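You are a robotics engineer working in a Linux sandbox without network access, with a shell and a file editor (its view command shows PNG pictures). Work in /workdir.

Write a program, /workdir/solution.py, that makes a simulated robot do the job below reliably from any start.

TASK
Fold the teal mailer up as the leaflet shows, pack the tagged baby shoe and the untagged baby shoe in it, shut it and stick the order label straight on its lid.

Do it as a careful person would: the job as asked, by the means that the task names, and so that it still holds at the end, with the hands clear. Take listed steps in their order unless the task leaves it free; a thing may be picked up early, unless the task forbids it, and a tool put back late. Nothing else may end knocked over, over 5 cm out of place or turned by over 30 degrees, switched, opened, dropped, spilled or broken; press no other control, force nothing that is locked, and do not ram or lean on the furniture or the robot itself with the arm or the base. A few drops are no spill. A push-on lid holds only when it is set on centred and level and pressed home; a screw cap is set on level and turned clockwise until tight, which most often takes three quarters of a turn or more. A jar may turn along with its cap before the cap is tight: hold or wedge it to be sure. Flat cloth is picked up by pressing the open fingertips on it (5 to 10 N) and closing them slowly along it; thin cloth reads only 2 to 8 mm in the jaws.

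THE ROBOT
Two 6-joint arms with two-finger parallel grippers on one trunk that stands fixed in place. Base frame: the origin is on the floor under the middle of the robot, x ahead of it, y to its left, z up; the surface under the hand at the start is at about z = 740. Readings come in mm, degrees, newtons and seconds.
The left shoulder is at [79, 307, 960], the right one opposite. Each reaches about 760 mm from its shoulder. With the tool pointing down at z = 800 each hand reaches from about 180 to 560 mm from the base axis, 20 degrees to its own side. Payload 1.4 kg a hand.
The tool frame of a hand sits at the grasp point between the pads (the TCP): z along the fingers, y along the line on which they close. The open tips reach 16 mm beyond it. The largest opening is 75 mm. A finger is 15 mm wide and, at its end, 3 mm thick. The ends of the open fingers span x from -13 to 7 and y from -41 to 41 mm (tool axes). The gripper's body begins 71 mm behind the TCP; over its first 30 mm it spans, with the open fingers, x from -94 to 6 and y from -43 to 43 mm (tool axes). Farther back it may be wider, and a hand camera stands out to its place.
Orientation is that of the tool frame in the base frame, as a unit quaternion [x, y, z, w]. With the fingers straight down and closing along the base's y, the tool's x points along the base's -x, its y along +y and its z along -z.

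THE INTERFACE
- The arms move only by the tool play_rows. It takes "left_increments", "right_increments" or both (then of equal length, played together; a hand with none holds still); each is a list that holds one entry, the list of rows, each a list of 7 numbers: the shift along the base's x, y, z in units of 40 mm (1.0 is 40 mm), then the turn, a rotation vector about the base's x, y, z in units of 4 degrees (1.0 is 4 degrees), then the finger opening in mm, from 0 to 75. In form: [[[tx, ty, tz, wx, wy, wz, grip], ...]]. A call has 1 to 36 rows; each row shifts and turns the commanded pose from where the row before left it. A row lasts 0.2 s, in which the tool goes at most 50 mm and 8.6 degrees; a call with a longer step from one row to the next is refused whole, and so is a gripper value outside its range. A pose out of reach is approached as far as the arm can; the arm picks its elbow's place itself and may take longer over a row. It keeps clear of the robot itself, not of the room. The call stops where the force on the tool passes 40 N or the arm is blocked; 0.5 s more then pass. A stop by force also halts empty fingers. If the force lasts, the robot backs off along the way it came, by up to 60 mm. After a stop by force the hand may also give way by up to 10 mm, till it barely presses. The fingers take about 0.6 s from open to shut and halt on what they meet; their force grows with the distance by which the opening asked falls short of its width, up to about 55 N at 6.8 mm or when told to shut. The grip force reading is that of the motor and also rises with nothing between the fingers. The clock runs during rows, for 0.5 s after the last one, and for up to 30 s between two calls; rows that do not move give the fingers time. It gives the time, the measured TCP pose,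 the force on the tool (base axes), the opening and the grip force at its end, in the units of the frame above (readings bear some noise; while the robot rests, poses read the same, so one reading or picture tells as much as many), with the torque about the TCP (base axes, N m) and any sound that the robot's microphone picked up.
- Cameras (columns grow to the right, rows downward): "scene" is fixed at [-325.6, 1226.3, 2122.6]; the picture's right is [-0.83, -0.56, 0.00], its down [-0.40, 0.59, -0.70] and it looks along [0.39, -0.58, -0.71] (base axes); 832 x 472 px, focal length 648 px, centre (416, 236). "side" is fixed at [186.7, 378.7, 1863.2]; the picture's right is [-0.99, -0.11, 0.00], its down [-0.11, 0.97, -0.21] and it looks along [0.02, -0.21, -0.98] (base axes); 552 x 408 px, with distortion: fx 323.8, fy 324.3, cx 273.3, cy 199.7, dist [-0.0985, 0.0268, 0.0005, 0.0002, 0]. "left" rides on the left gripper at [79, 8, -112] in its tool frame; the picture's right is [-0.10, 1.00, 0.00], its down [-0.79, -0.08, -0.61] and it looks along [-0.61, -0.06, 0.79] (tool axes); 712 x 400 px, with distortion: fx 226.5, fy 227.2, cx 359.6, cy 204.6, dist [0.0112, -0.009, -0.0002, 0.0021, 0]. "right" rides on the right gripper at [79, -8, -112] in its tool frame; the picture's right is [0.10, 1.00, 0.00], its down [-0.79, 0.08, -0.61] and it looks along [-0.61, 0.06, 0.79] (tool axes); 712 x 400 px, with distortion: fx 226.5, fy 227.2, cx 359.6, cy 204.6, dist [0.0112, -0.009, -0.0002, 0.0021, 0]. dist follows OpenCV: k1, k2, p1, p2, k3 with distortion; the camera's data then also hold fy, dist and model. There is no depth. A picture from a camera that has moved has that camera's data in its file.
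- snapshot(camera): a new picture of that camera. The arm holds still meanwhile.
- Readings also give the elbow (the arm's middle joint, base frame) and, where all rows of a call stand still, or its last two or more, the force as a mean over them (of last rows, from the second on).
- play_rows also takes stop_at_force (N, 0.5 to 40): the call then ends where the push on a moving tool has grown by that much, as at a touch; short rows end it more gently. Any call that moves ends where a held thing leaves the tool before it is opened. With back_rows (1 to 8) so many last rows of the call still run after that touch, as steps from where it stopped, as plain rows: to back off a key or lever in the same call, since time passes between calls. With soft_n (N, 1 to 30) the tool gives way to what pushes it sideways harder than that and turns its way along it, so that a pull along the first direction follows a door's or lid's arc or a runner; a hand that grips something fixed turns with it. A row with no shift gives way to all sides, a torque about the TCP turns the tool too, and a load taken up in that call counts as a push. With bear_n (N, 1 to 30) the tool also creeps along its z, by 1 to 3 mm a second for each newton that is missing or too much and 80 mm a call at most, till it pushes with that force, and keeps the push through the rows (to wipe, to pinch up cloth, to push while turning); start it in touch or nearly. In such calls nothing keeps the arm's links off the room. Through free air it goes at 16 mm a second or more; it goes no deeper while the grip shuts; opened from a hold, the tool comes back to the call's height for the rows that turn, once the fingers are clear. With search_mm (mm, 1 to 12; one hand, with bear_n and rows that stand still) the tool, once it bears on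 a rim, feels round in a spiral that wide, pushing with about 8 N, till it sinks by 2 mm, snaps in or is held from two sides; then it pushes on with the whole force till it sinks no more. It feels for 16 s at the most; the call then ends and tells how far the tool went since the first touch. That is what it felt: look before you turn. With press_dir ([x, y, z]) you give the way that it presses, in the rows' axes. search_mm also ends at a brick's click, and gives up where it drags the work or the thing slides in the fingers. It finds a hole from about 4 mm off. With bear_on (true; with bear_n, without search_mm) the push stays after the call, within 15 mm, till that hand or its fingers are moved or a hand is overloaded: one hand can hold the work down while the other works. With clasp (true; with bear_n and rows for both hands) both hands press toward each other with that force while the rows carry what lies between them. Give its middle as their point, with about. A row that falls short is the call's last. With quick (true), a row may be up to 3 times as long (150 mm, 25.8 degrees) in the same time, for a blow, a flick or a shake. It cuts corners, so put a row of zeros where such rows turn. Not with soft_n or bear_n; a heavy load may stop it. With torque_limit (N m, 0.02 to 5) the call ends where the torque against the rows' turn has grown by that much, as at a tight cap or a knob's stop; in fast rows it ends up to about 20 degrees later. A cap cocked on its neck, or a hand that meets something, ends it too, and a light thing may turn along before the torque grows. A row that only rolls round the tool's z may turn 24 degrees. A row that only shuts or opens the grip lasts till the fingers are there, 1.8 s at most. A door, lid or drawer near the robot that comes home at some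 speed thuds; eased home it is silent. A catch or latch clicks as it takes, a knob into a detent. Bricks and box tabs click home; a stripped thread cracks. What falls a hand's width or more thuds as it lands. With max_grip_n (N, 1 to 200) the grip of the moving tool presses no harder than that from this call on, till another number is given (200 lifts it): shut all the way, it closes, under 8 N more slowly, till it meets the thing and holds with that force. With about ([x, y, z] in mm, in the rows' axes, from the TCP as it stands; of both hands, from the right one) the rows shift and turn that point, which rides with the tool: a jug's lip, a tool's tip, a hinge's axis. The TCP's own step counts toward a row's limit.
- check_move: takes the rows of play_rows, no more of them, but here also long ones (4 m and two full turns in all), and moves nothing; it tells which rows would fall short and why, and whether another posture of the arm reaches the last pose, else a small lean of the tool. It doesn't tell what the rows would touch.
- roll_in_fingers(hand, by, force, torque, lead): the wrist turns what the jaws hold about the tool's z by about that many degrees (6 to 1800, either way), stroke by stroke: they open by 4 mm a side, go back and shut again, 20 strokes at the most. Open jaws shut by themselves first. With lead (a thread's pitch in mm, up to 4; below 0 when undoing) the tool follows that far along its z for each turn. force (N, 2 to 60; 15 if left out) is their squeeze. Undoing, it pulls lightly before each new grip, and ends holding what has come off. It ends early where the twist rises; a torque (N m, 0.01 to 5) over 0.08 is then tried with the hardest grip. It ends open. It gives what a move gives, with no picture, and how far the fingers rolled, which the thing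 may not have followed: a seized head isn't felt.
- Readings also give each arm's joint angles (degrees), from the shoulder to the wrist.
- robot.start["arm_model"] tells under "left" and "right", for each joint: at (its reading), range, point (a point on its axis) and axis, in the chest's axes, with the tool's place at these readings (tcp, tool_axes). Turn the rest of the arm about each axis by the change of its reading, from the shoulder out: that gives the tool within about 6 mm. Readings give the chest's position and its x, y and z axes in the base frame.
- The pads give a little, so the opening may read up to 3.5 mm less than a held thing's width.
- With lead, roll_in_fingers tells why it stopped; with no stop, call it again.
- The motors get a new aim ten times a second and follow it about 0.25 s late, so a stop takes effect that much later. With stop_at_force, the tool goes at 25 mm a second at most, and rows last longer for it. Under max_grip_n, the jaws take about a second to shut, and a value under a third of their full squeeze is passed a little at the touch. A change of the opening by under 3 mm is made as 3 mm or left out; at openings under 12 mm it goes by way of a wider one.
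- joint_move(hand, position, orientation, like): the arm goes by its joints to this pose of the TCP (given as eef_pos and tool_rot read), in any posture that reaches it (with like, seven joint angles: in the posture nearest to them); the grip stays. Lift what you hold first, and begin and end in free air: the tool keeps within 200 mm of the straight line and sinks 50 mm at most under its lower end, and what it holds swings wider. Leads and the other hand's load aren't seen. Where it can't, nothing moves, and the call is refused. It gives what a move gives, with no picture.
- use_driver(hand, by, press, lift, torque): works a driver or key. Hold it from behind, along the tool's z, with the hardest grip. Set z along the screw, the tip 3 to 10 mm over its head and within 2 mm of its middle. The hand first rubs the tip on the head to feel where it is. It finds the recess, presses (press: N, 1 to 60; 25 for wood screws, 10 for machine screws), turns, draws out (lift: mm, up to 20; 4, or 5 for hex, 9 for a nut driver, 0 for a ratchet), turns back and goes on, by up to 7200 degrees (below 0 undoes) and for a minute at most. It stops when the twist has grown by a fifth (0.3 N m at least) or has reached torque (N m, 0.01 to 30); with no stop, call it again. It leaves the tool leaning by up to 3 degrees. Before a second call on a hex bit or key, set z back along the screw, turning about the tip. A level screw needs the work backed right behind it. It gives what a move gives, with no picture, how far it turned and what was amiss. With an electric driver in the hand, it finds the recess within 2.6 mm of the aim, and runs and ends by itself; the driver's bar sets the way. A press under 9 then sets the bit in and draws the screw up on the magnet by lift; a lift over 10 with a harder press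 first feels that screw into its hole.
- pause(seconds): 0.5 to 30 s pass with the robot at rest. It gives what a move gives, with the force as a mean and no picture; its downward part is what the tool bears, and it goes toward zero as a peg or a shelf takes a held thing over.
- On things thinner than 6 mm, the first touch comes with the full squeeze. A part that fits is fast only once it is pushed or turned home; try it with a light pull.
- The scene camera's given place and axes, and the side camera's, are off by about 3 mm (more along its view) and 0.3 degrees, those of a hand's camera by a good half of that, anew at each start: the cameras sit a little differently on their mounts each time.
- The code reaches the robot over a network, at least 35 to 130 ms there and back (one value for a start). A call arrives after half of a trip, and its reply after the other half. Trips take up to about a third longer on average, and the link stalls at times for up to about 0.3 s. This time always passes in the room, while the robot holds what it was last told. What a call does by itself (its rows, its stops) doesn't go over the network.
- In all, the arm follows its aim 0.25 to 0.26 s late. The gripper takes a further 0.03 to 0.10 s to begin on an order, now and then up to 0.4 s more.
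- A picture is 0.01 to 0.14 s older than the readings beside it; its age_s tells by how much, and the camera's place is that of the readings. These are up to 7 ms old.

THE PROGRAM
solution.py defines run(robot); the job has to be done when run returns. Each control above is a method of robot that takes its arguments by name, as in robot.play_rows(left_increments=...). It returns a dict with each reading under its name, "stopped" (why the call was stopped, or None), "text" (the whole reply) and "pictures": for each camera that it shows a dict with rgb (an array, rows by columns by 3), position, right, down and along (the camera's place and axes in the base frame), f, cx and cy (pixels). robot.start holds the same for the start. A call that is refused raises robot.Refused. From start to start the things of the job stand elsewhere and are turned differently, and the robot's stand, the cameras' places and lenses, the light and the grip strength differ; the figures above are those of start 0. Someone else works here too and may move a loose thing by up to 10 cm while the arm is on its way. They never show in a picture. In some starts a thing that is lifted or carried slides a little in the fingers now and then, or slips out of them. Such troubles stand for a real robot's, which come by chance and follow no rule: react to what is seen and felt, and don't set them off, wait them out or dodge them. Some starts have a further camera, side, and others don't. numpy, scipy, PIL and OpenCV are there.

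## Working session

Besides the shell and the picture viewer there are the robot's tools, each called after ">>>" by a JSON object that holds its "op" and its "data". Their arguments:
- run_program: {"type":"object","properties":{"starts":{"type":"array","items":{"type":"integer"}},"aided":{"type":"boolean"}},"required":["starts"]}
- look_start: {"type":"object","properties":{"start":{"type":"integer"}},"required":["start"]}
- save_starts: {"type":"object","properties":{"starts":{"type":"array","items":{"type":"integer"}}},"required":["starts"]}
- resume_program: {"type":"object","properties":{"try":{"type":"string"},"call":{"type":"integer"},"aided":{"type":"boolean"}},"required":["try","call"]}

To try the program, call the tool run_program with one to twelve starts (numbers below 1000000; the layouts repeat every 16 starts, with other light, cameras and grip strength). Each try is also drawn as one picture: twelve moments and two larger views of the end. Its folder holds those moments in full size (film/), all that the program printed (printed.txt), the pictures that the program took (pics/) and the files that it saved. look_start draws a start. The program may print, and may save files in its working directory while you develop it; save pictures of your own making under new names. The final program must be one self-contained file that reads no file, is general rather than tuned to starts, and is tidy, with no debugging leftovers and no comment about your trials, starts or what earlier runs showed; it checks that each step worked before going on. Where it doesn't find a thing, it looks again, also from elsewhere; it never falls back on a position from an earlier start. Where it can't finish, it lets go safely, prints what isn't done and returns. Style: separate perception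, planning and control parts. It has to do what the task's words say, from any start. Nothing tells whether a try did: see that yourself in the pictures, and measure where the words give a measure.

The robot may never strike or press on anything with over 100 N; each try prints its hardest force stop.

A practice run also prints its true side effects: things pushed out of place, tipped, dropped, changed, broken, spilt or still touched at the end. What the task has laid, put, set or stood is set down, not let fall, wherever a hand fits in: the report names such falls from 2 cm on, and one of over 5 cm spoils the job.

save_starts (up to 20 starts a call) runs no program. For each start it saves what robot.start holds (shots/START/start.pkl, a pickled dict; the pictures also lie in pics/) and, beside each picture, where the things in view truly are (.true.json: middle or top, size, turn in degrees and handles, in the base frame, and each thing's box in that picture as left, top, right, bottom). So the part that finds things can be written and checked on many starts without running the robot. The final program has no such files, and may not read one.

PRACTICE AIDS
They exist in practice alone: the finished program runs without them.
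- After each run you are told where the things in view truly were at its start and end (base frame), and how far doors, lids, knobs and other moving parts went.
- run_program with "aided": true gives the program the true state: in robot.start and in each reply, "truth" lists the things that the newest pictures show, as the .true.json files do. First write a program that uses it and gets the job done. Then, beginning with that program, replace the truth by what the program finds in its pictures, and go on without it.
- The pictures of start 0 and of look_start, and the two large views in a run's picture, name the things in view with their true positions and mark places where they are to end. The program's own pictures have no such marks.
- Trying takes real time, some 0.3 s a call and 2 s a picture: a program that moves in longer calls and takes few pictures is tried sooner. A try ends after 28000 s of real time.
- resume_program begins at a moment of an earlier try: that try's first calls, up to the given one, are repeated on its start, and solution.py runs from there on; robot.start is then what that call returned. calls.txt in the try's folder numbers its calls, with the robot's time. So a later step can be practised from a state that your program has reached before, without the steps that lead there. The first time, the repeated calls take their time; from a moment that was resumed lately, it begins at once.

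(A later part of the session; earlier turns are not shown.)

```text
truly, at the end (base frame, mm): teal mailer middle [403.0, 47.0, 741.0], turned -89.0 degrees; tagged baby shoe middle [377.0, 42.0, 763.0], turned -87.0 degrees; teal mailer inside top [407.0, 47.0, 742.0], turned -89.0 degrees; untagged baby shoe middle [422.0, 41.0, 763.0], turned 87.0 degrees; order label middle [401.0, 27.0, 798.0], turned -88.0 degrees; teal mailer left wall top middle [401.0, 130.0, 799.0], turned to 88.9 degrees (shut 90.0, open 0.0); teal mailer left front ear middle [366.0, 129.0, 769.0], turned to 89.5 degrees (shut 90.0, open 0.0); label feeder middle [460.0, -158.0, 777.0], turned -67.0 degrees; teal mailer left outer wall middle [401.0, 133.0, 770.0], turned to 89.5 degrees (shut 90.0, open 0.0); teal mailer left lid wing middle [399.0, 124.0, 775.0], turned to 89.3 degrees (shut 90.0, open 0.0); teal mailer left inner wall middle [401.0, 127.0, 771.0], turned to 90.4 degrees (shut 90.0, open 0.0); teal mailer left back ear middle [435.0, 131.0, 768.0], turned to 89.6 degrees (shut 90.0, open 0.0); teal mailer right wall top middle [405.0, -37.0, 799.0], turned to 88.2 degrees (shut 90.0, open 0.0); teal mailer lid middle [403.0, 47.0, 797.0], turned to 90.6 degrees (shut 90.0, open 0.0); teal mailer front wall middle [341.0, 45.0, 770.0], turned to 89.2 degrees (shut 90.0, open 0.0); teal mailer tuck flap middle [343.0, 45.0, 769.0], turned to 89.0 degrees (shut 90.0, open 0.0)
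truly, parts that move: teal mailer right lid wing turns from 90 (shut) to 0 (open) degrees: 0 at the start, 0 to 171.4 on the way, 93.7 at the end; teal mailer right front ear turns from 90 (shut) to 0 (open) degrees: -0 at the start, -3.3 to 128 on the way, 89.5 at the end; teal mailer right back ear turns from 90 (shut) to 0 (open) degrees: 0 at the start, -5.4 to 128 on the way, 89.6 at the end; teal mailer front wall turns from 90 (shut) to 0 (open) degrees: 0 at the start, 0 to 90.2 on the way, 89.2 at the end; teal mailer lid turns from 90 (shut) to 0 (open) degrees: 0 at the start, -64 to 90.7 on the way, 90.6 at the end; teal mailer right outer wall turns from 90 (shut) to 0 (open) degrees: -0 at the start, -4.6 to 90.4 on the way, 89.5 at the end; teal mailer right wall top turns from 90 (shut) to 0 (open) degrees: 0 at the start, -3.3 to 103.2 on the way, 88.2 at the end; teal mailer right inner wall turns from 90 (shut) to 0 (open) degrees: 0 at the start, -9.3 to 98.2 on the way, 91.1 at the end
The mailer is folded, packed, shut and labelled.

start 60: the program ran to its end; ended at 976 s after 462 calls; force stops 0; side effects: none; picture: runs/090_start60/film.png
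truly, at the start (base frame, mm): teal mailer middle [453.0, 329.0, 741.0], turned -120.0 degrees; tagged baby shoe middle [649.0, 421.0, 761.0], turned 93.0 degrees; teal mailer inside top [457.0, 327.0, 742.0], turned -120.0 degrees; untagged baby shoe middle [517.0, 589.0, 761.0], turned -30.0 degrees; order label middle [503.0, -207.0, 815.0], turned -91.0 degrees; teal mailer front wall middle [375.0, 374.0, 741.0], turned to 0.0 degrees (shut 90.0, open 0.0); teal mailer left front ear middle [432.0, 470.0, 741.0], turned to -0.0 degrees (shut 90.0, open 0.0); teal mailer right inner wall middle [364.0, 176.0, 741.0], turned to 0.0 degrees (shut 90.0, open 0.0); teal mailer right front ear middle [320.0, 278.0, 741.0], turned to -0.0 degrees (shut 90.0, open 0.0); teal mailer left outer wall middle [511.0, 428.0, 741.0], turned to 0.0 degrees (shut 90.0, open 0.0); teal mailer right wall top middle [380.0, 202.0, 741.0], turned to 0.0 degrees (shut 90.0, open 0.0); teal mailer left wall top middle [527.0, 455.0, 741.0], turned to 0.0 degrees (shut 90.0, open 0.0); teal mailer left inner wall middle [542.0, 482.0, 741.0], turned to 0.0 degrees (shut 90.0, open 0.0); teal mailer right outer wall middle [395.0, 229.0, 741.0], turned to 0.0 degrees (shut 90.0, open 0.0); teal mailer right back ear middle [475.0, 188.0, 741.0], turned to 0.0 degrees (shut 90.0, open 0.0); teal mailer back wall middle [532.0, 283.0, 741.0], turned to -0.0 degrees (shut 90.0, open 0.0)
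truly, at the end (base frame, mm): teal mailer middle [405.0, -21.0, 741.0], turned -90.0 degrees; tagged baby shoe middle [425.0, -10.0, 763.0], turned -91.0 degrees; teal mailer inside top [409.0, -21.0, 742.0], turned -90.0 degrees; untagged baby shoe middle [376.0, -22.0, 763.0], turned -87.0 degrees; order label middle [402.0, -39.0, 798.0], turned -88.0 degrees; teal mailer right wall top middle [406.0, -105.0, 799.0], turned to 87.7 degrees (shut 90.0, open 0.0); teal mailer right front ear middle [371.0, -105.0, 769.0], turned to 89.5 degrees (shut 90.0, open 0.0); teal mailer right outer wall middle [406.0, -107.0, 770.0], turned to 89.6 degrees (shut 90.0, open 0.0); teal mailer right inner wall middle [406.0, -102.0, 771.0], turned to 91.5 degrees (shut 90.0, open 0.0); teal mailer right lid wing middle [404.0, -97.0, 775.0], turned to 93.9 degrees (shut 90.0, open 0.0); label feeder middle [544.0, -208.0, 777.0], turned -91.0 degrees; teal mailer left wall top middle [405.0, 63.0, 799.0], turned to 87.9 degrees (shut 90.0, open 0.0); teal mailer right back ear middle [440.0, -105.0, 768.0], turned to 89.6 degrees (shut 90.0, open 0.0); teal mailer left front ear middle [370.0, 62.0, 769.0], turned to 89.5 degrees (shut 90.0, open 0.0); teal mailer left outer wall middle [405.0, 65.0, 770.0], turned to 89.6 degrees (shut 90.0, open 0.0); teal mailer left inner wall middle [405.0, 60.0, 771.0], turned to 91.5 degrees (shut 90.0, open 0.0)
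truly, parts that move: teal mailer front wall turns from 90 (shut) to 0 (open) degrees: 0 at the start, 0 to 91.7 on the way, 89.2 at the end; teal mailer left front ear turns from 90 (shut) to 0 (open) degrees: -0 at the start, -2.1 to 127.5 on the way, 89.5 at the end; teal mailer right inner wall turns from 90 (shut) to 0 (open) degrees: 0 at the start, -0.2 to 108.2 on the way, 91.5 at the end; teal mailer right front ear turns from 90 (shut) to 0 (open) degrees: -0 at the start, -2.1 to 127 on the way, 89.5 at the end; teal mailer left outer wall turns from 90 (shut) to 0 (open) degrees: 0 at the start, -6 to 90.4 on the way, 89.6 at the end; teal mailer right wall top turns from 90 (shut) to 0 (open) degrees: 0 at the start, -0.5 to 103.1 on the way, 87.7 at the end; teal mailer left wall top turns from 90 (shut) to 0 (open) degrees: 0 at the start, -5.8 to 103.5 on the way, 87.9 at the end; teal mailer left inner wall turns from 90 (shut) to 0 (open) degrees: 0 at the start, -1.6 to 107.1 on the way, 91.5 at the end
Trouble trying to raise the left outer wall: the mailer was not where it had been.
The mailer is folded, packed, shut and labelled.

start 62: the program ran to its end; ended at 984 s after 457 calls; force stops 2, the hardest at 40 N; side effects: none; picture: runs/090_start62/film.png
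truly, at the start (base frame, mm): teal mailer middle [268.0, 49.0, 741.0], turned -106.0 degrees; tagged baby shoe middle [299.0, 287.0, 761.0], turned -162.0 degrees; teal mailer inside top [272.0, 48.0, 742.0], turned -106.0 degrees; untagged baby shoe middle [494.0, 340.0, 761.0], turned -79.0 degrees; order label middle [445.0, -402.0, 815.0], turned -97.0 degrees; teal mailer right back ear middle [324.0, -82.0, 741.0], turned to 0.0 degrees (shut 90.0, open 0.0); teal mailer left inner wall middle [316.0, 219.0, 741.0], turned to 0.0 degrees (shut 90.0, open 0.0); teal mailer left wall top middle [308.0, 189.0, 741.0], turned to 0.0 degrees (shut 90.0, open 0.0); teal mailer left outer wall middle [299.0, 159.0, 741.0], turned to 0.0 degrees (shut 90.0, open 0.0); teal mailer right outer wall middle [237.0, -62.0, 741.0], turned to 0.0 degrees (shut 90.0, open 0.0); teal mailer right wall top middle [228.0, -92.0, 741.0], turned to 0.0 degrees (shut 90.0, open 0.0); teal mailer right lid wing middle [417.0, -97.0, 741.0], turned to 0.0 degrees (shut 90.0, open 0.0); teal mailer right inner wall middle [220.0, -122.0, 741.0], turned to 0.0 degrees (shut 90.0, open 0.0); teal mailer back wall middle [356.0, 24.0, 741.0], turned to -0.0 degrees (shut 90.0, open 0.0); teal mailer left back ear middle [384.0, 131.0, 741.0], turned to 0.0 degrees (shut 90.0, open 0.0); teal mailer left front ear middle [212.0, 180.0, 741.0], turned to -0.0 degrees (shut 90.0, open 0.0)
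truly, at the end (base frame, mm): teal mailer middle [400.0, 2.0, 741.0], turned -89.0 degrees; tagged baby shoe middle [371.0, -4.0, 763.0], turned 89.0 degrees; teal mailer inside top [404.0, 2.0, 742.0], turned -89.0 degrees; order label middle [395.0, -19.0, 798.0], turned -88.0 degrees; label feeder middle [485.0, -407.0, 777.0], turned -97.0 degrees; teal mailer left wall top middle [398.0, 86.0, 799.0], turned to 87.9 degrees (shut 90.0, open 0.0); teal mailer left front ear middle [363.0, 85.0, 769.0], turned to 89.5 degrees (shut 90.0, open 0.0); teal mailer right wall top middle [402.0, -82.0, 799.0], turned to 89.9 degrees (shut 90.0, open 0.0); teal mailer left outer wall middle [398.0, 88.0, 770.0], turned to 89.6 degrees (shut 90.0, open 0.0); teal mailer left inner wall middle [398.0, 83.0, 771.0], turned to 91.5 degrees (shut 90.0, open 0.0); teal mailer left lid wing middle [396.0, 78.0, 775.0], turned to 93.1 degrees (shut 90.0, open 0.0); teal mailer right outer wall middle [402.0, -84.0, 770.0], turned to 89.5 degrees (shut 90.0, open 0.0); teal mailer right lid wing middle [400.0, -76.0, 775.0], turned to 89.6 degrees (shut 90.0, open 0.0); teal mailer right inner wall middle [402.0, -79.0, 770.0], turned to 89.3 degrees (shut 90.0, open 0.0); teal mailer left back ear middle [431.0, 86.0, 768.0], turned to 89.6 degrees (shut 90.0, open 0.0); teal mailer right back ear middle [436.0, -81.0, 768.0], turned to 89.6 degrees (shut 90.0, open 0.0)
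truly, parts that move: teal mailer right back ear turns from 90 (shut) to 0 (open) degrees: 0 at the start, -6.3 to 126.8 on the way, 89.6 at the end; teal mailer left inner wall turns from 90 (shut) to 0 (open) degrees: 0 at the start, -0.4 to 106.1 on the way, 91.5 at the end; teal mailer left wall top turns from 90 (shut) to 0 (open) degrees: 0 at the start, -0.6 to 103.4 on the way, 87.9 at the end; teal mailer left outer wall turns from 90 (shut) to 0 (open) degrees: 0 at the start, -5.3 to 90.4 on the way, 89.6 at the end; teal mailer right outer wall turns from 90 (shut) to 0 (open) degrees: 0 at the start, -4 to 90.4 on the way, 89.5 at the end; teal mailer right wall top turns from 90 (shut) to 0 (open) degrees: 0 at the start, -1.6 to 103 on the way, 89.9 at the end; teal mailer right lid wing turns from 90 (shut) to 0 (open) degrees: 0 at the start, 0 to 120.2 on the way, 89.6 at the end; teal mailer right inner wall turns from 90 (shut) to 0 (open) degrees: 0 at the start, -1.4 to 106.1 on the way, 89.3 at the end
Trouble trying to lay the blank ready: a move was stopped (stopped in row 21 (left hand): the force on the tool passed its limit at 40 N (the readings are from after the stop); the commanded pose is now the measured one).
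Trouble trying to fold the second lid wing: a move was stopped (stopped in row 8 (right hand): the force on the tool passed its limit at 40 N (the readings are from after the stop); the commanded pose is now the measured one).
The mailer is folded, packed, shut and labelled.

start 48: the program ran to its end; ended at 564 s after 262 calls; force stops 3, the hardest at 40 N; side effects: none; picture: runs/090_start48/film.png
truly, at the start (base frame, mm): teal mailer middle [402.0, 170.0, 741.0], turned -19.0 degrees; tagged baby shoe middle [294.0, 445.0, 761.0], turned -178.0 degrees; teal mailer inside top [403.0, 174.0, 742.0], turned -19.0 degrees; untagged baby shoe middle [370.0, 556.0, 761.0], turned -126.0 degrees; order label middle [259.0, -203.0, 815.0], turned -98.0 degrees; teal mailer left lid wing middle [367.0, 376.0, 741.0], turned to 0.0 degrees (shut 90.0, open 0.0); teal mailer left front ear middle [268.0, 121.0, 741.0], turned to -0.0 degrees (shut 90.0, open 0.0); teal mailer left back ear middle [326.0, 291.0, 741.0], turned to 0.0 degrees (shut 90.0, open 0.0); teal mailer front wall middle [373.0, 84.0, 741.0], turned to 0.0 degrees (shut 90.0, open 0.0); teal mailer lid middle [461.0, 341.0, 741.0], turned to 0.0 degrees (shut 90.0, open 0.0); teal mailer tuck flap middle [489.0, 423.0, 741.0], turned to -0.0 degrees (shut 90.0, open 0.0); teal mailer left outer wall middle [293.0, 207.0, 741.0], turned to 0.0 degrees (shut 90.0, open 0.0); teal mailer back wall middle [432.0, 256.0, 741.0], turned to -0.0 degrees (shut 90.0, open 0.0); teal mailer left wall top middle [264.0, 217.0, 741.0], turned to 0.0 degrees (shut 90.0, open 0.0); teal mailer left inner wall middle [234.0, 227.0, 741.0], turned to 0.0 degrees (shut 90.0, open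 0.0); teal mailer right front ear middle [478.0, 50.0, 741.0], turned to -0.0 degrees (shut 90.0, open 0.0)
truly, at the end (base frame, mm): teal mailer middle [467.0, -35.0, 741.0], turned -89.0 degrees; tagged baby shoe middle [300.0, 623.0, 761.0], turned -115.0 degrees; teal mailer inside top [471.0, -35.0, 742.0], turned -89.0 degrees; untagged baby shoe middle [370.0, 556.0, 761.0], turned -126.0 degrees; order label middle [257.0, -203.0, 815.0], turned -99.0 degrees; label feeder middle [297.0, -210.0, 777.0], turned -99.0 degrees; teal mailer right front ear middle [389.0, -147.0, 762.0], turned to -4.5 degrees (shut 90.0, open 0.0); teal mailer right inner wall middle [470.0, -212.0, 742.0], turned to -0.0 degrees (shut 90.0, open 0.0); teal mailer right wall top middle [469.0, -181.0, 742.0], turned to 1.0 degrees (shut 90.0, open 0.0); teal mailer right outer wall middle [469.0, -150.0, 741.0], turned to 0.5 degrees (shut 90.0, open 0.0); teal mailer left inner wall middle [464.0, 142.0, 741.0], turned to 0.1 degrees (shut 90.0, open 0.0); teal mailer left front ear middle [386.0, 74.0, 763.0], turned to -3.2 degrees (shut 90.0, open 0.0); teal mailer left wall top middle [465.0, 111.0, 741.0], turned to -0.1 degrees (shut 90.0, open 0.0); teal mailer right back ear middle [548.0, -145.0, 762.0], turned to -3.6 degrees (shut 90.0, open 0.0); teal mailer front wall middle [389.0, -36.0, 765.0], turned to 55.7 degrees (shut 90.0, open 0.0); teal mailer left outer wall middle [465.0, 80.0, 741.0], turned to 0.0 degrees (shut 90.0, open 0.0)
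truly, parts that move: teal mailer left lid wing turns from 90 (shut) to 0 (open) degrees: 0 at the start, 0 to 142.1 on the way, 89.6 at the end; teal mailer left front ear turns from 90 (shut) to 0 (open) degrees: -0 at the start, -3.2 to 0.1 on the way, -3.2 at the end; teal mailer left back ear turns from 90 (shut) to 0 (open) degrees: 0 at the start, -5.6 to 0.2 on the way, -4.1 at the end; teal mailer front wall turns from 90 (shut) to 0 (open) degrees: 0 at the start, 0 to 85.8 on the way, 55.7 at the end; teal mailer lid turns from 90 (shut) to 0 (open) degrees: 0 at the start, -65.6 to 0.1 on the way, -62.6 at the end; teal mailer tuck flap turns from 90 (shut) to 0 (open) degrees: -0 at the start, -0 to 88.7 on the way, 88.6 at the end; teal mailer left outer wall turns from 90 (shut) to 0 (open) degrees: 0 at the start, -0.1 to 0.1 on the way, 0 at the end; teal mailer back wall turns from 90 (shut) to 0 (open) degrees: -0 at the start, -0.1 to 83.3 on the way, 53.2 at the end
Trouble trying to fold the right front ear: a move was stopped (stopped in row 6 (right hand): the force on the tool passed its limit at 40 N (the readings are from after the stop); the commanded pose is now the measured one).
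Trouble trying to fold the right front ear: a move was stopped (stopped in row 6 (right hand): the force on the tool passed its limit at 40 N (the readings are from after the stop); the commanded pose is now the measured one).
Trouble trying to fold the right front ear: the ear is not between the fingers.
Trouble trying to fold the right front ear: the ear is not between the fingers.
Trouble trying to fold the right front ear: a move was stopped (stopped in row 6 (right hand): the force on the tool passed its limit at 40 N (the readings are from after the stop); the commanded pose is now the measured one).
Not done: fold the right front ear; fold the right back ear; fold the left front ear; fold the left back ear; raise the right outer wall; raise the left outer wall; lock the right side; lock the left side; pack the first shoe; pack the second shoe; choose a place for shutting; set the box ready; shut the lid; take the label; stick the label on; press the label and the lid down; withdraw the hands.

start 57: the program ran to its end; ended at 949 s after 441 calls; force stops 0; side effects: none; picture: runs/090_start57/film.png
truly, at the start (base frame, mm): teal mailer middle [259.0, 150.0, 741.0], turned -111.0 degrees; tagged baby shoe middle [368.0, 392.0, 761.0], turned -10.0 degrees; teal mailer inside top [262.0, 148.0, 742.0], turned -111.0 degrees; untagged baby shoe middle [471.0, 497.0, 761.0], turned 13.0 degrees; order label middle [281.0, -271.0, 815.0], turned -53.0 degrees; teal mailer right back ear middle [302.0, 14.0, 741.0], turned to 0.0 degrees (shut 90.0, open 0.0); teal mailer right wall top middle [205.0, 14.0, 741.0], turned to 0.0 degrees (shut 90.0, open 0.0); teal mailer right outer wall middle [217.0, 43.0, 741.0], turned to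 0.0 degrees (shut 90.0, open 0.0); teal mailer right inner wall middle [194.0, -15.0, 741.0], turned to 0.0 degrees (shut 90.0, open 0.0); teal mailer left inner wall middle [323.0, 315.0, 741.0], turned to 0.0 degrees (shut 90.0, open 0.0); teal mailer left wall top middle [312.0, 286.0, 741.0], turned to 0.0 degrees (shut 90.0, open 0.0); teal mailer right lid wing middle [393.0, -10.0, 741.0], turned to 0.0 degrees (shut 90.0, open 0.0); teal mailer left front ear middle [216.0, 286.0, 741.0], turned to -0.0 degrees (shut 90.0, open 0.0); teal mailer left outer wall middle [301.0, 257.0, 741.0], turned to 0.0 degrees (shut 90.0, open 0.0); teal mailer back wall middle [344.0, 117.0, 741.0], turned to -0.0 degrees (shut 90.0, open 0.0); teal mailer right front ear middle [135.0, 79.0, 741.0], turned to -0.0 degrees (shut 90.0, open 0.0)
truly, at the end (base frame, mm): teal mailer middle [424.0, 40.0, 741.0], turned -69.0 degrees; tagged baby shoe middle [398.0, 29.0, 763.0], turned -67.0 degrees; teal mailer inside top [428.0, 41.0, 742.0], turned -69.0 degrees; untagged baby shoe middle [440.0, 46.0, 763.0], turned -75.0 degrees; order label middle [428.0, 25.0, 798.0], turned -68.0 degrees; label feeder middle [313.0, -246.0, 777.0], turned -53.0 degrees; teal mailer left wall top middle [394.0, 118.0, 799.0], turned to 88.6 degrees (shut 90.0, open 0.0); teal mailer left outer wall middle [393.0, 120.0, 770.0], turned to 89.6 degrees (shut 90.0, open 0.0); teal mailer left inner wall middle [395.0, 115.0, 771.0], turned to 91.0 degrees (shut 90.0, open 0.0); teal mailer left back ear middle [426.0, 130.0, 768.0], turned to 89.6 degrees (shut 90.0, open 0.0); teal mailer left lid wing middle [395.0, 112.0, 775.0], turned to 89.7 degrees (shut 90.0, open 0.0); teal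 mailer left front ear middle [362.0, 105.0, 769.0], turned to 89.5 degrees (shut 90.0, open 0.0); teal mailer lid middle [424.0, 40.0, 797.0], turned to 90.6 degrees (shut 90.0, open 0.0); teal mailer right wall top middle [455.0, -38.0, 799.0], turned to 88.1 degrees (shut 90.0, open 0.0); teal mailer back wall middle [482.0, 62.0, 770.0], turned to 91.2 degrees (shut 90.0, open 0.0); teal mailer tuck flap middle [368.0, 18.0, 769.0], turned to 89.3 degrees (shut 90.0, open 0.0)
truly, parts that move: teal mailer right back ear turns from 90 (shut) to 0 (open) degrees: 0 at the start, -4.6 to 127.1 on the way, 89.6 at the end; teal mailer right wall top turns from 90 (shut) to 0 (open) degrees: 0 at the start, -0.5 to 103.6 on the way, 88.1 at the end; teal mailer right outer wall turns from 90 (shut) to 0 (open) degrees: 0 at the start, -5 to 90.4 on the way, 89.6 at the end; teal mailer right inner wall turns from 90 (shut) to 0 (open) degrees: 0 at the start, -0.4 to 108 on the way, 91.2 at the end; teal mailer left inner wall turns from 90 (shut) to 0 (open) degrees: 0 at the start, -0.7 to 107.9 on the way, 91 at the end; teal mailer left wall top turns from 90 (shut) to 0 (open) degrees: 0 at the start, -0.9 to 103.5 on the way, 88.6 at the end; teal mailer right lid wing turns from 90 (shut) to 0 (open) degrees: 0 at the start, 0 to 169.3 on the way, 93.1 at the end; teal mailer left front ear turns from 90 (shut) to 0 (open) degrees: -0 at the start, -2.4 to 127.6 on the way, 89.5 at the end
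Trouble trying to pack the first shoe: the shoe has slipped out.
The mailer is folded, packed, shut and labelled.

start 52: the program ran to its end; ended at 853 s after 401 calls; force stops 0; side effects: none; picture: runs/090_start52/film.png
truly, at the start (base frame, mm): teal mailer middle [338.0, -56.0, 741.0], turned 8.0 degrees; tagged baby shoe middle [474.0, 389.0, 761.0], turned 174.0 degrees; teal mailer inside top [338.0, -52.0, 742.0], turned 8.0 degrees; untagged baby shoe middle [341.0, 384.0, 761.0], turned -139.0 degrees; order label middle [294.0, -413.0, 815.0], turned -64.0 degrees; teal mailer front wall middle [351.0, -146.0, 741.0], turned to 0.0 degrees (shut 90.0, open 0.0); teal mailer left outer wall middle [224.0, -72.0, 741.0], turned to -0.0 degrees (shut 90.0, open 0.0); teal mailer left front ear middle [241.0, -160.0, 741.0], turned to -0.0 degrees (shut 90.0, open 0.0); teal mailer back wall middle [325.0, 34.0, 741.0], turned to -0.0 degrees (shut 90.0, open 0.0); teal mailer left wall top middle [193.0, -77.0, 741.0], turned to 0.0 degrees (shut 90.0, open 0.0); teal mailer right outer wall middle [452.0, -40.0, 741.0], turned to 0.0 degrees (shut 90.0, open 0.0); teal mailer right front ear middle [461.0, -129.0, 741.0], turned to -0.0 degrees (shut 90.0, open 0.0); teal mailer left back ear middle [216.0, 17.0, 741.0], turned to 0.0 degrees (shut 90.0, open 0.0); teal mailer lid middle [313.0, 123.0, 741.0], turned to 0.0 degrees (shut 90.0, open 0.0); teal mailer tuck flap middle [301.0, 209.0, 741.0], turned to -0.0 degrees (shut 90.0, open 0.0); teal mailer left inner wall middle [163.0, -81.0, 741.0], turned to 0.0 degrees (shut 90.0, open 0.0)
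truly, at the end (base frame, mm): teal mailer middle [405.0, -2.0, 741.0], turned -75.0 degrees; tagged baby shoe middle [380.0, -19.0, 763.0], turned 102.0 degrees; teal mailer inside top [409.0, -1.0, 742.0], turned -75.0 degrees; untagged baby shoe middle [439.0, -2.0, 763.0], turned 115.0 degrees; order label middle [407.0, -20.0, 798.0], turned -74.0 degrees; label feeder middle [330.0, -395.0, 777.0], turned -64.0 degrees; teal mailer left wall top middle [384.0, 79.0, 799.0], turned to 87.2 degrees (shut 90.0, open 0.0); teal mailer right wall top middle [426.0, -83.0, 799.0], turned to 87.7 degrees (shut 90.0, open 0.0); teal mailer left outer wall middle [383.0, 81.0, 770.0], turned to 89.6 degrees (shut 90.0, open 0.0); teal mailer left inner wall middle [384.0, 76.0, 771.0], turned to 92.3 degrees (shut 90.0, open 0.0); teal mailer left front ear middle [350.0, 70.0, 769.0], turned to 89.5 degrees (shut 90.0, open 0.0); teal mailer left lid wing middle [384.0, 72.0, 775.0], turned to 89.6 degrees (shut 90.0, open 0.0); teal mailer left back ear middle [417.0, 87.0, 768.0], turned to 89.6 degrees (shut 90.0, open 0.0); teal mailer right outer wall middle [427.0, -86.0, 770.0], turned to 89.5 degrees (shut 90.0, open 0.0); teal mailer right inner wall middle [426.0, -81.0, 771.0], turned to 91.5 degrees (shut 90.0, open 0.0); teal mailer right lid wing middle [423.0, -77.0, 775.0], turned to 93.5 degrees (shut 90.0, open 0.0)
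truly, parts that move: teal mailer front wall turns from 90 (shut) to 0 (open) degrees: 0 at the start, 0 to 91.4 on the way, 89.3 at the end; teal mailer left outer wall turns from 90 (shut) to 0 (open) degrees: -0 at the start, -6.1 to 90.4 on the way, 89.6 at the end; teal mailer left front ear turns from 90 (shut) to 0 (open) degrees: -0 at the start, -0.5 to 127.7 on the way, 89.5 at the end; teal mailer back wall turns from 90 (shut) to 0 (open) degrees: -0 at the start, -0.1 to 91.3 on the way, 91.2 at the end; teal mailer left wall top turns from 90 (shut) to 0 (open) degrees: 0 at the start, -0.5 to 103.1 on the way, 87.2 at the end; teal mailer right outer wall turns from 90 (shut) to 0 (open) degrees: 0 at the start, -7.2 to 90.4 on the way, 89.5 at the end; teal mailer right front ear turns from 90 (shut) to 0 (open) degrees: -0 at the start, -0.5 to 127.5 on the way, 89.5 at the end; teal mailer left back ear turns from 90 (shut) to 0 (open) degrees: 0 at the start, -4.6 to 128 on the way, 89.6 at the end
Trouble trying to pack the second shoe: the mailer was not where it had been.
The mailer is folded, packed, shut and labelled.

start 50: the program ran to its end; ended at 899 s after 419 calls; force stops 0; side effects: none; picture: runs/090_start50/film.png
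truly, at the start (base frame, mm): teal mailer middle [313.0, 7.0, 741.0], turned -89.0 degrees; tagged baby shoe middle [459.0, 234.0, 761.0], turned 157.0 degrees; teal mailer inside top [317.0, 7.0, 742.0], turned -89.0 degrees; untagged baby shoe middle [320.0, 363.0, 761.0], turned -68.0 degrees; order label middle [468.0, -314.0, 815.0], turned -97.0 degrees; teal mailer right outer wall middle [316.0, -108.0, 741.0], turned to 0.0 degrees (shut 90.0, open 0.0); teal mailer left inner wall middle [310.0, 184.0, 741.0], turned to 0.0 degrees (shut 90.0, open 0.0); teal mailer right wall top middle [316.0, -140.0, 741.0], turned to 0.0 degrees (shut 90.0, open 0.0); teal mailer left wall top middle [310.0, 153.0, 741.0], turned to 0.0 degrees (shut 90.0, open 0.0); teal mailer left outer wall middle [311.0, 122.0, 741.0], turned to 0.0 degrees (shut 90.0, open 0.0); teal mailer right inner wall middle [317.0, -171.0, 741.0], turned to 0.0 degrees (shut 90.0, open 0.0); teal mailer right back ear middle [405.0, -103.0, 741.0], turned to 0.0 degrees (shut 90.0, open 0.0); teal mailer left back ear middle [401.0, 119.0, 741.0], turned to 0.0 degrees (shut 90.0, open 0.0); teal mailer right front ear middle [226.0, -106.0, 741.0], turned to -0.0 degrees (shut 90.0, open 0.0); teal mailer back wall middle [404.0, 8.0, 741.0], turned to -0.0 degrees (shut 90.0, open 0.0); teal mailer front wall middle [223.0, 5.0, 741.0], turned to 0.0 degrees (shut 90.0, open 0.0)
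truly, at the end (base frame, mm): teal mailer middle [383.0, -79.0, 756.0], turned -59.0 degrees; tagged baby shoe middle [467.0, 416.0, 761.0], turned 171.0 degrees; teal mailer inside top [386.0, -77.0, 756.0], turned -59.0 degrees; untagged baby shoe middle [296.0, 502.0, 761.0], turned -120.0 degrees; order label middle [468.0, -314.0, 815.0], turned -97.0 degrees; teal mailer right front ear middle [404.0, -164.0, 791.0], turned to 89.6 degrees (shut 90.0, open 0.0); label feeder middle [508.0, -318.0, 777.0], turned -97.0 degrees; teal mailer front wall middle [338.0, -107.0, 800.0], turned to 90.8 degrees (shut 90.0, open 0.0); teal mailer right wall top middle [439.0, -143.0, 813.0], turned to 88.1 degrees (shut 90.0, open 0.0); teal mailer right outer wall middle [434.0, -149.0, 785.0], turned to 89.6 degrees (shut 90.0, open 0.0); teal mailer right inner wall middle [431.0, -145.0, 785.0], turned to 91.6 degrees (shut 90.0, open 0.0); teal mailer right back ear middle [461.0, -130.0, 775.0], turned to 89.6 degrees (shut 90.0, open 0.0); teal mailer left lid wing middle [454.0, 55.0, 833.0], turned to 89.5 degrees (shut 90.0, open 0.0); teal mailer left front ear middle [317.0, -22.0, 791.0], turned to 89.6 degrees (shut 90.0, open 0.0); teal mailer left wall top middle [351.0, 0.0, 813.0], turned to 90.0 degrees (shut 90.0, open 0.0); teal mailer left back ear middle [374.0, 13.0, 775.0], turned to 89.6 degrees (shut 90.0, open 0.0)
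truly, parts that move: teal mailer right outer wall turns from 90 (shut) to 0 (open) degrees: 0 at the start, -6.3 to 90.4 on the way, 89.6 at the end; teal mailer left inner wall turns from 90 (shut) to 0 (open) degrees: 0 at the start, -1.5 to 106.7 on the way, 90.3 at the end; teal mailer right wall top turns from 90 (shut) to 0 (open) degrees: 0 at the start, -0.6 to 103.5 on the way, 88.1 at the end; teal mailer left wall top turns from 90 (shut) to 0 (open) degrees: 0 at the start, -0.6 to 103 on the way, 90 at the end; teal mailer left outer wall turns from 90 (shut) to 0 (open) degrees: 0 at the start, -6.6 to 90.4 on the way, 89.6 at the end; teal mailer right inner wall turns from 90 (shut) to 0 (open) degrees: 0 at the start, 0 to 106.3 on the way, 91.6 at the end; teal mailer right back ear turns from 90 (shut) to 0 (open) degrees: 0 at the start, -5.6 to 127.7 on the way, 89.6 at the end; teal mailer left back ear turns from 90 (shut) to 0 (open) degrees: 0 at the start, -5.8 to 127.5 on the way, 89.6 at the end
Trouble trying to pack the first shoe: the mailer does not look as it should.
Trouble trying to pack the first shoe: the mailer does not look as it should.
Trouble trying to pack the first shoe: the mailer does not look as it should.
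Trouble trying to pack the first shoe: the mailer does not look as it should.
Trouble trying to pack the first shoe: the mailer does not look as it should.
Not done: pack the first shoe; pack the second shoe; choose a place for shutting; set the box ready; shut the lid; take the label; stick the label on; press the label and the lid down; withdraw the hands.
```

```bash
cd /workdir; ls runs | tail -20; cat runs/090_start50/printed.txt; echo ------; cat runs/090_start48/printed.txt; wc -l src/*
```

```text
087_start40
087_start41
087_start42
087_start44
087_start45
087_start46
088_start1
089_start44
090_start48
090_start50
090_start52
090_start54
090_start55
090_start57
090_start58
090_start59
090_start60
090_start61
090_start62
090_start63
Trouble trying to pack the first shoe: the mailer does not look as it should.
Trouble trying to pack the first shoe: the mailer does not look as it should.
Trouble trying to pack the first shoe: the mailer does not look as it should.
Trouble trying to pack the first shoe: the mailer does not look as it should.
Trouble trying to pack the first shoe: the mailer does not look as it should.
Not done: pack the first shoe; pack the second shoe; choose a place for shutting; set the box ready; shut the lid; take the label; stick the label on; press the label and the lid down; withdraw the hands.
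------
Trouble trying to fold the right front ear: a move was stopped (stopped in row 6 (right hand): the force on the tool passed its limit at 40 N (the readings are from after the stop); the commanded pose is now the measured one).
Trouble trying to fold the right front ear: a move was stopped (stopped in row 6 (right hand): the force on the tool passed its limit at 40 N (the readings are from after the stop); the commanded pose is now the measured one).
Trouble trying to fold the right front ear: the ear is not between the fingers.
Trouble trying to fold the right front ear: the ear is not between the fingers.
Trouble trying to fold the right front ear: a move was stopped (stopped in row 6 (right hand): the force on the tool passed its limit at 40 N (the readings are from after the stop); the commanded pose is now the measured one).
Not done: fold the right front ear; fold the right back ear; fold the left front ear; fold the left back ear; raise the right outer wall; raise the left outer wall; lock the right side; lock the left side; pack the first shoe; pack the second shoe; choose a place for shutting; set the box ready; shut the lid; take the label; stick the label on; press the label and the lid down; withdraw the hands.
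   346 src/a_geometry.py
   121 src/b_mailer.py
   623 src/c_perception.py
   579 src/d_recipes.py
   386 src/d_routes.py
   312 src/e_control.py
   561 src/f_job.py
  2928 total
```

View /workdir/runs/090_start50/film.png

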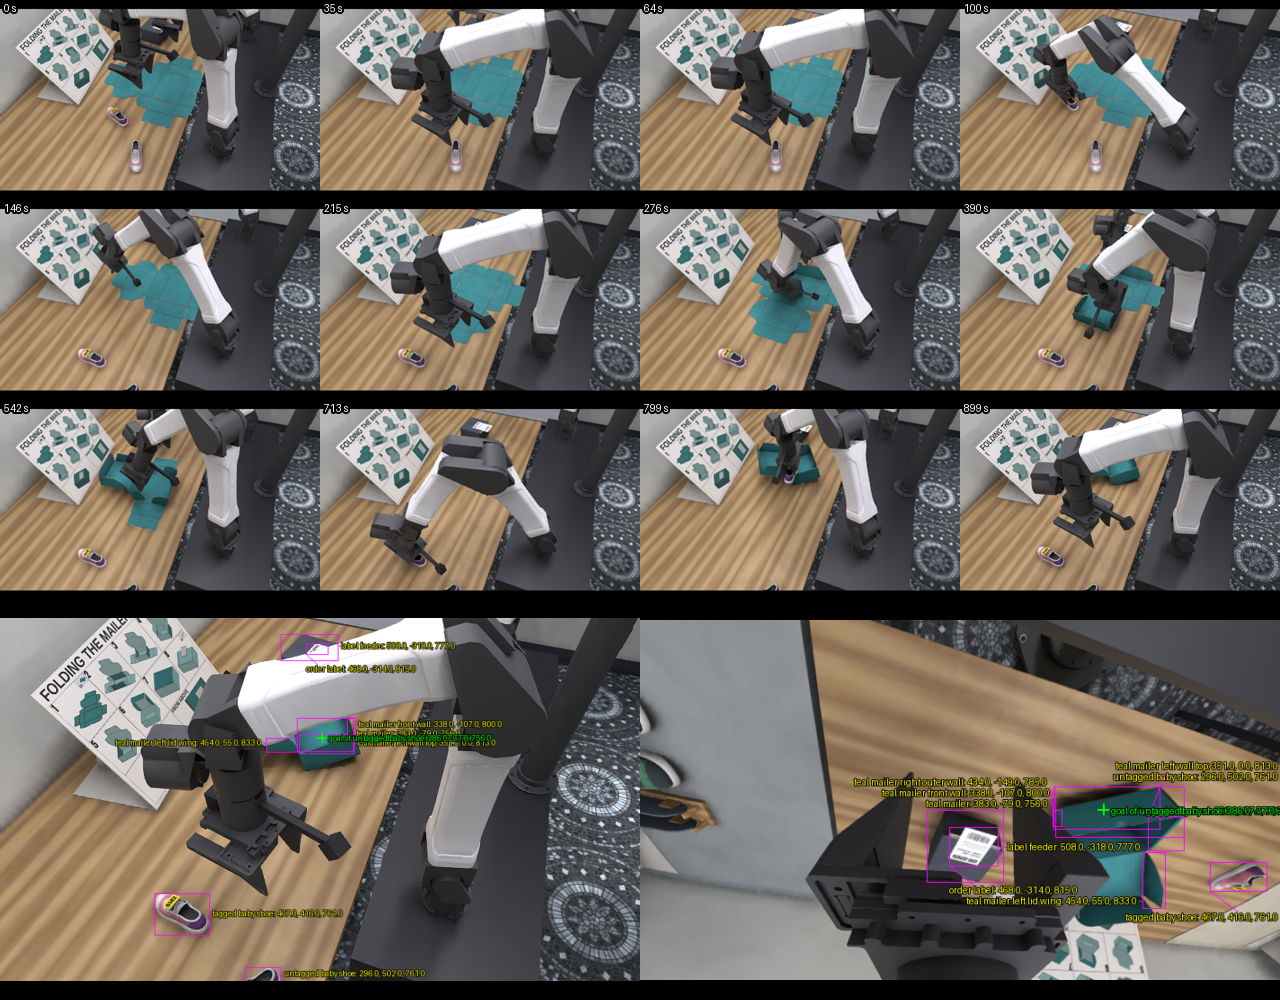

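```bash
cd /workdir; ls runs/090_start50/pics | grep png | tail -60 | tr '\n' ' '; echo; tail -90 runs/090_start50/calls.txt | cut -c1-200; cat tmp/v.py
```

```text
170_left.png 173_right.png 178_right.png 182_right.png 186_left.png 187_right.png 190_left.png 195_left.png 199_left.png 201_left.png 207_left.png 212_left.png 216_left.png 218_left.png 224_left.png 227_left.png 232_left.png 233_right.png 235_left.png 242_left.png 247_left.png 253_left.png 258_right.png 259_left.png 261_right.png 269_right.png 271_right.png 278_right.png 283_left.png 284_right.png 286_left.png 294_left.png 296_left.png 303_left.png 308_right.png 309_left.png 311_right.png 316_right.png 323_right.png 327_left.png 328_right.png 330_left.png 335_left.png 342_left.png 345_right.png 350_left.png 360_right.png 371_left.png 372_right.png 374_left.png 384_left.png 390_left.png 402_left.png 408_left.png 419_left.png 425_left.png 437_left.png 442_left.png 455_left.png 460_left.png 
330 692.4 s play_rows
331 693.4 s play_rows
332 694.6 s play_rows
333 696.9 s play_rows
334 698.7 s play_rows
335 702.6 s play_rows
336 706.4 s play_rows
337 706.4 s snapshot
338 708.4 s play_rows
339 712.8 s play_rows
340 714.5 s play_rows
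341 722.2 s play_rows
342 722.3 s snapshot
343 731.8 s play_rows
344 732.5 s play_rows
345 733.3 s play_rows
346 734.0 s play_rows
347 735.4 s play_rows
348 736.8 s play_rows
349 738.2 s play_rows
350 739.4 s play_rows
351 742.0 s play_rows
352 743.1 s play_rows
353 745.6 s play_rows
354 745.7 s snapshot
355 747.6 s play_rows
356 752.2 s play_rows
357 753.4 s play_rows
358 761.0 s play_rows
359 761.1 s snapshot
360 770.4 s play_rows
361 771.1 s play_rows
362 771.9 s play_rows
363 773.3 s play_rows
364 774.5 s play_rows
365 775.8 s play_rows
366 777.0 s play_rows
367 779.6 s play_rows
368 780.7 s play_rows
369 783.4 s play_rows
370 783.5 s snapshot
371 785.5 s play_rows
372 790.2 s play_rows
373 791.4 s play_rows
374 799.2 s play_rows
375 799.3 s snapshot
376 808.6 s play_rows
377 809.4 s play_rows
378 810.3 s play_rows
379 811.0 s play_rows
380 812.4 s play_rows
381 814.0 s play_rows
382 815.3 s play_rows
383 816.5 s play_rows
384 819.1 s play_rows
385 820.2 s play_rows
386 823.0 s play_rows
387 823.1 s snapshot
388 825.0 s play_rows
389 829.6 s play_rows
390 830.7 s play_rows
391 838.6 s play_rows
392 838.7 s snapshot
393 848.5 s play_rows
394 849.3 s play_rows
395 850.0 s play_rows
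396 850.8 s play_rows
397 852.2 s play_rows
398 853.5 s play_rows
399 854.9 s play_rows
400 856.1 s play_rows
401 858.7 s play_rows
402 859.8 s play_rows
403 862.5 s play_rows
404 862.6 s snapshot
405 864.5 s play_rows
406 868.9 s play_rows
407 870.0 s play_rows
408 877.9 s play_rows
409 878.0 s snapshot
410 887.9 s play_rows
411 888.7 s play_rows
412 889.6 s play_rows
413 890.4 s play_rows
414 891.8 s play_rows
415 893.1 s play_rows
416 894.5 s play_rows
417 895.7 s play_rows
418 898.2 s play_rows
419 899.4 s play_rows
import sys;sys.path[:0]=['/workdir']
from off import *
def view(items,cols=2,scale=1,model=True,crop=None):
    ims=[]
    for run,ns in items:
        M=metas(run)
        for m in M:
            if m['n'] in ns:
                p=pic(m);im=draw(p,Mailer(*m['mailer']) if model and m['mailer'] else None)
                if m['camera']!='scene': im=im[::-1,::-1].copy()
                cv2.putText(im,f"{run} {m['n']} {m['camera']}",(5,15),0,.5,(255,0,0),1);ims.append(im)
    sheet(ims,cols,scale=scale)
if __name__=='__main__':
    a=sys.argv[1:];model='-n' not in a;a=[x for x in a if x!='-n']
    view([(x.split(':')[0],list(map(int,x.split(':')[1].split(',')))) for x in a],model=model)
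```

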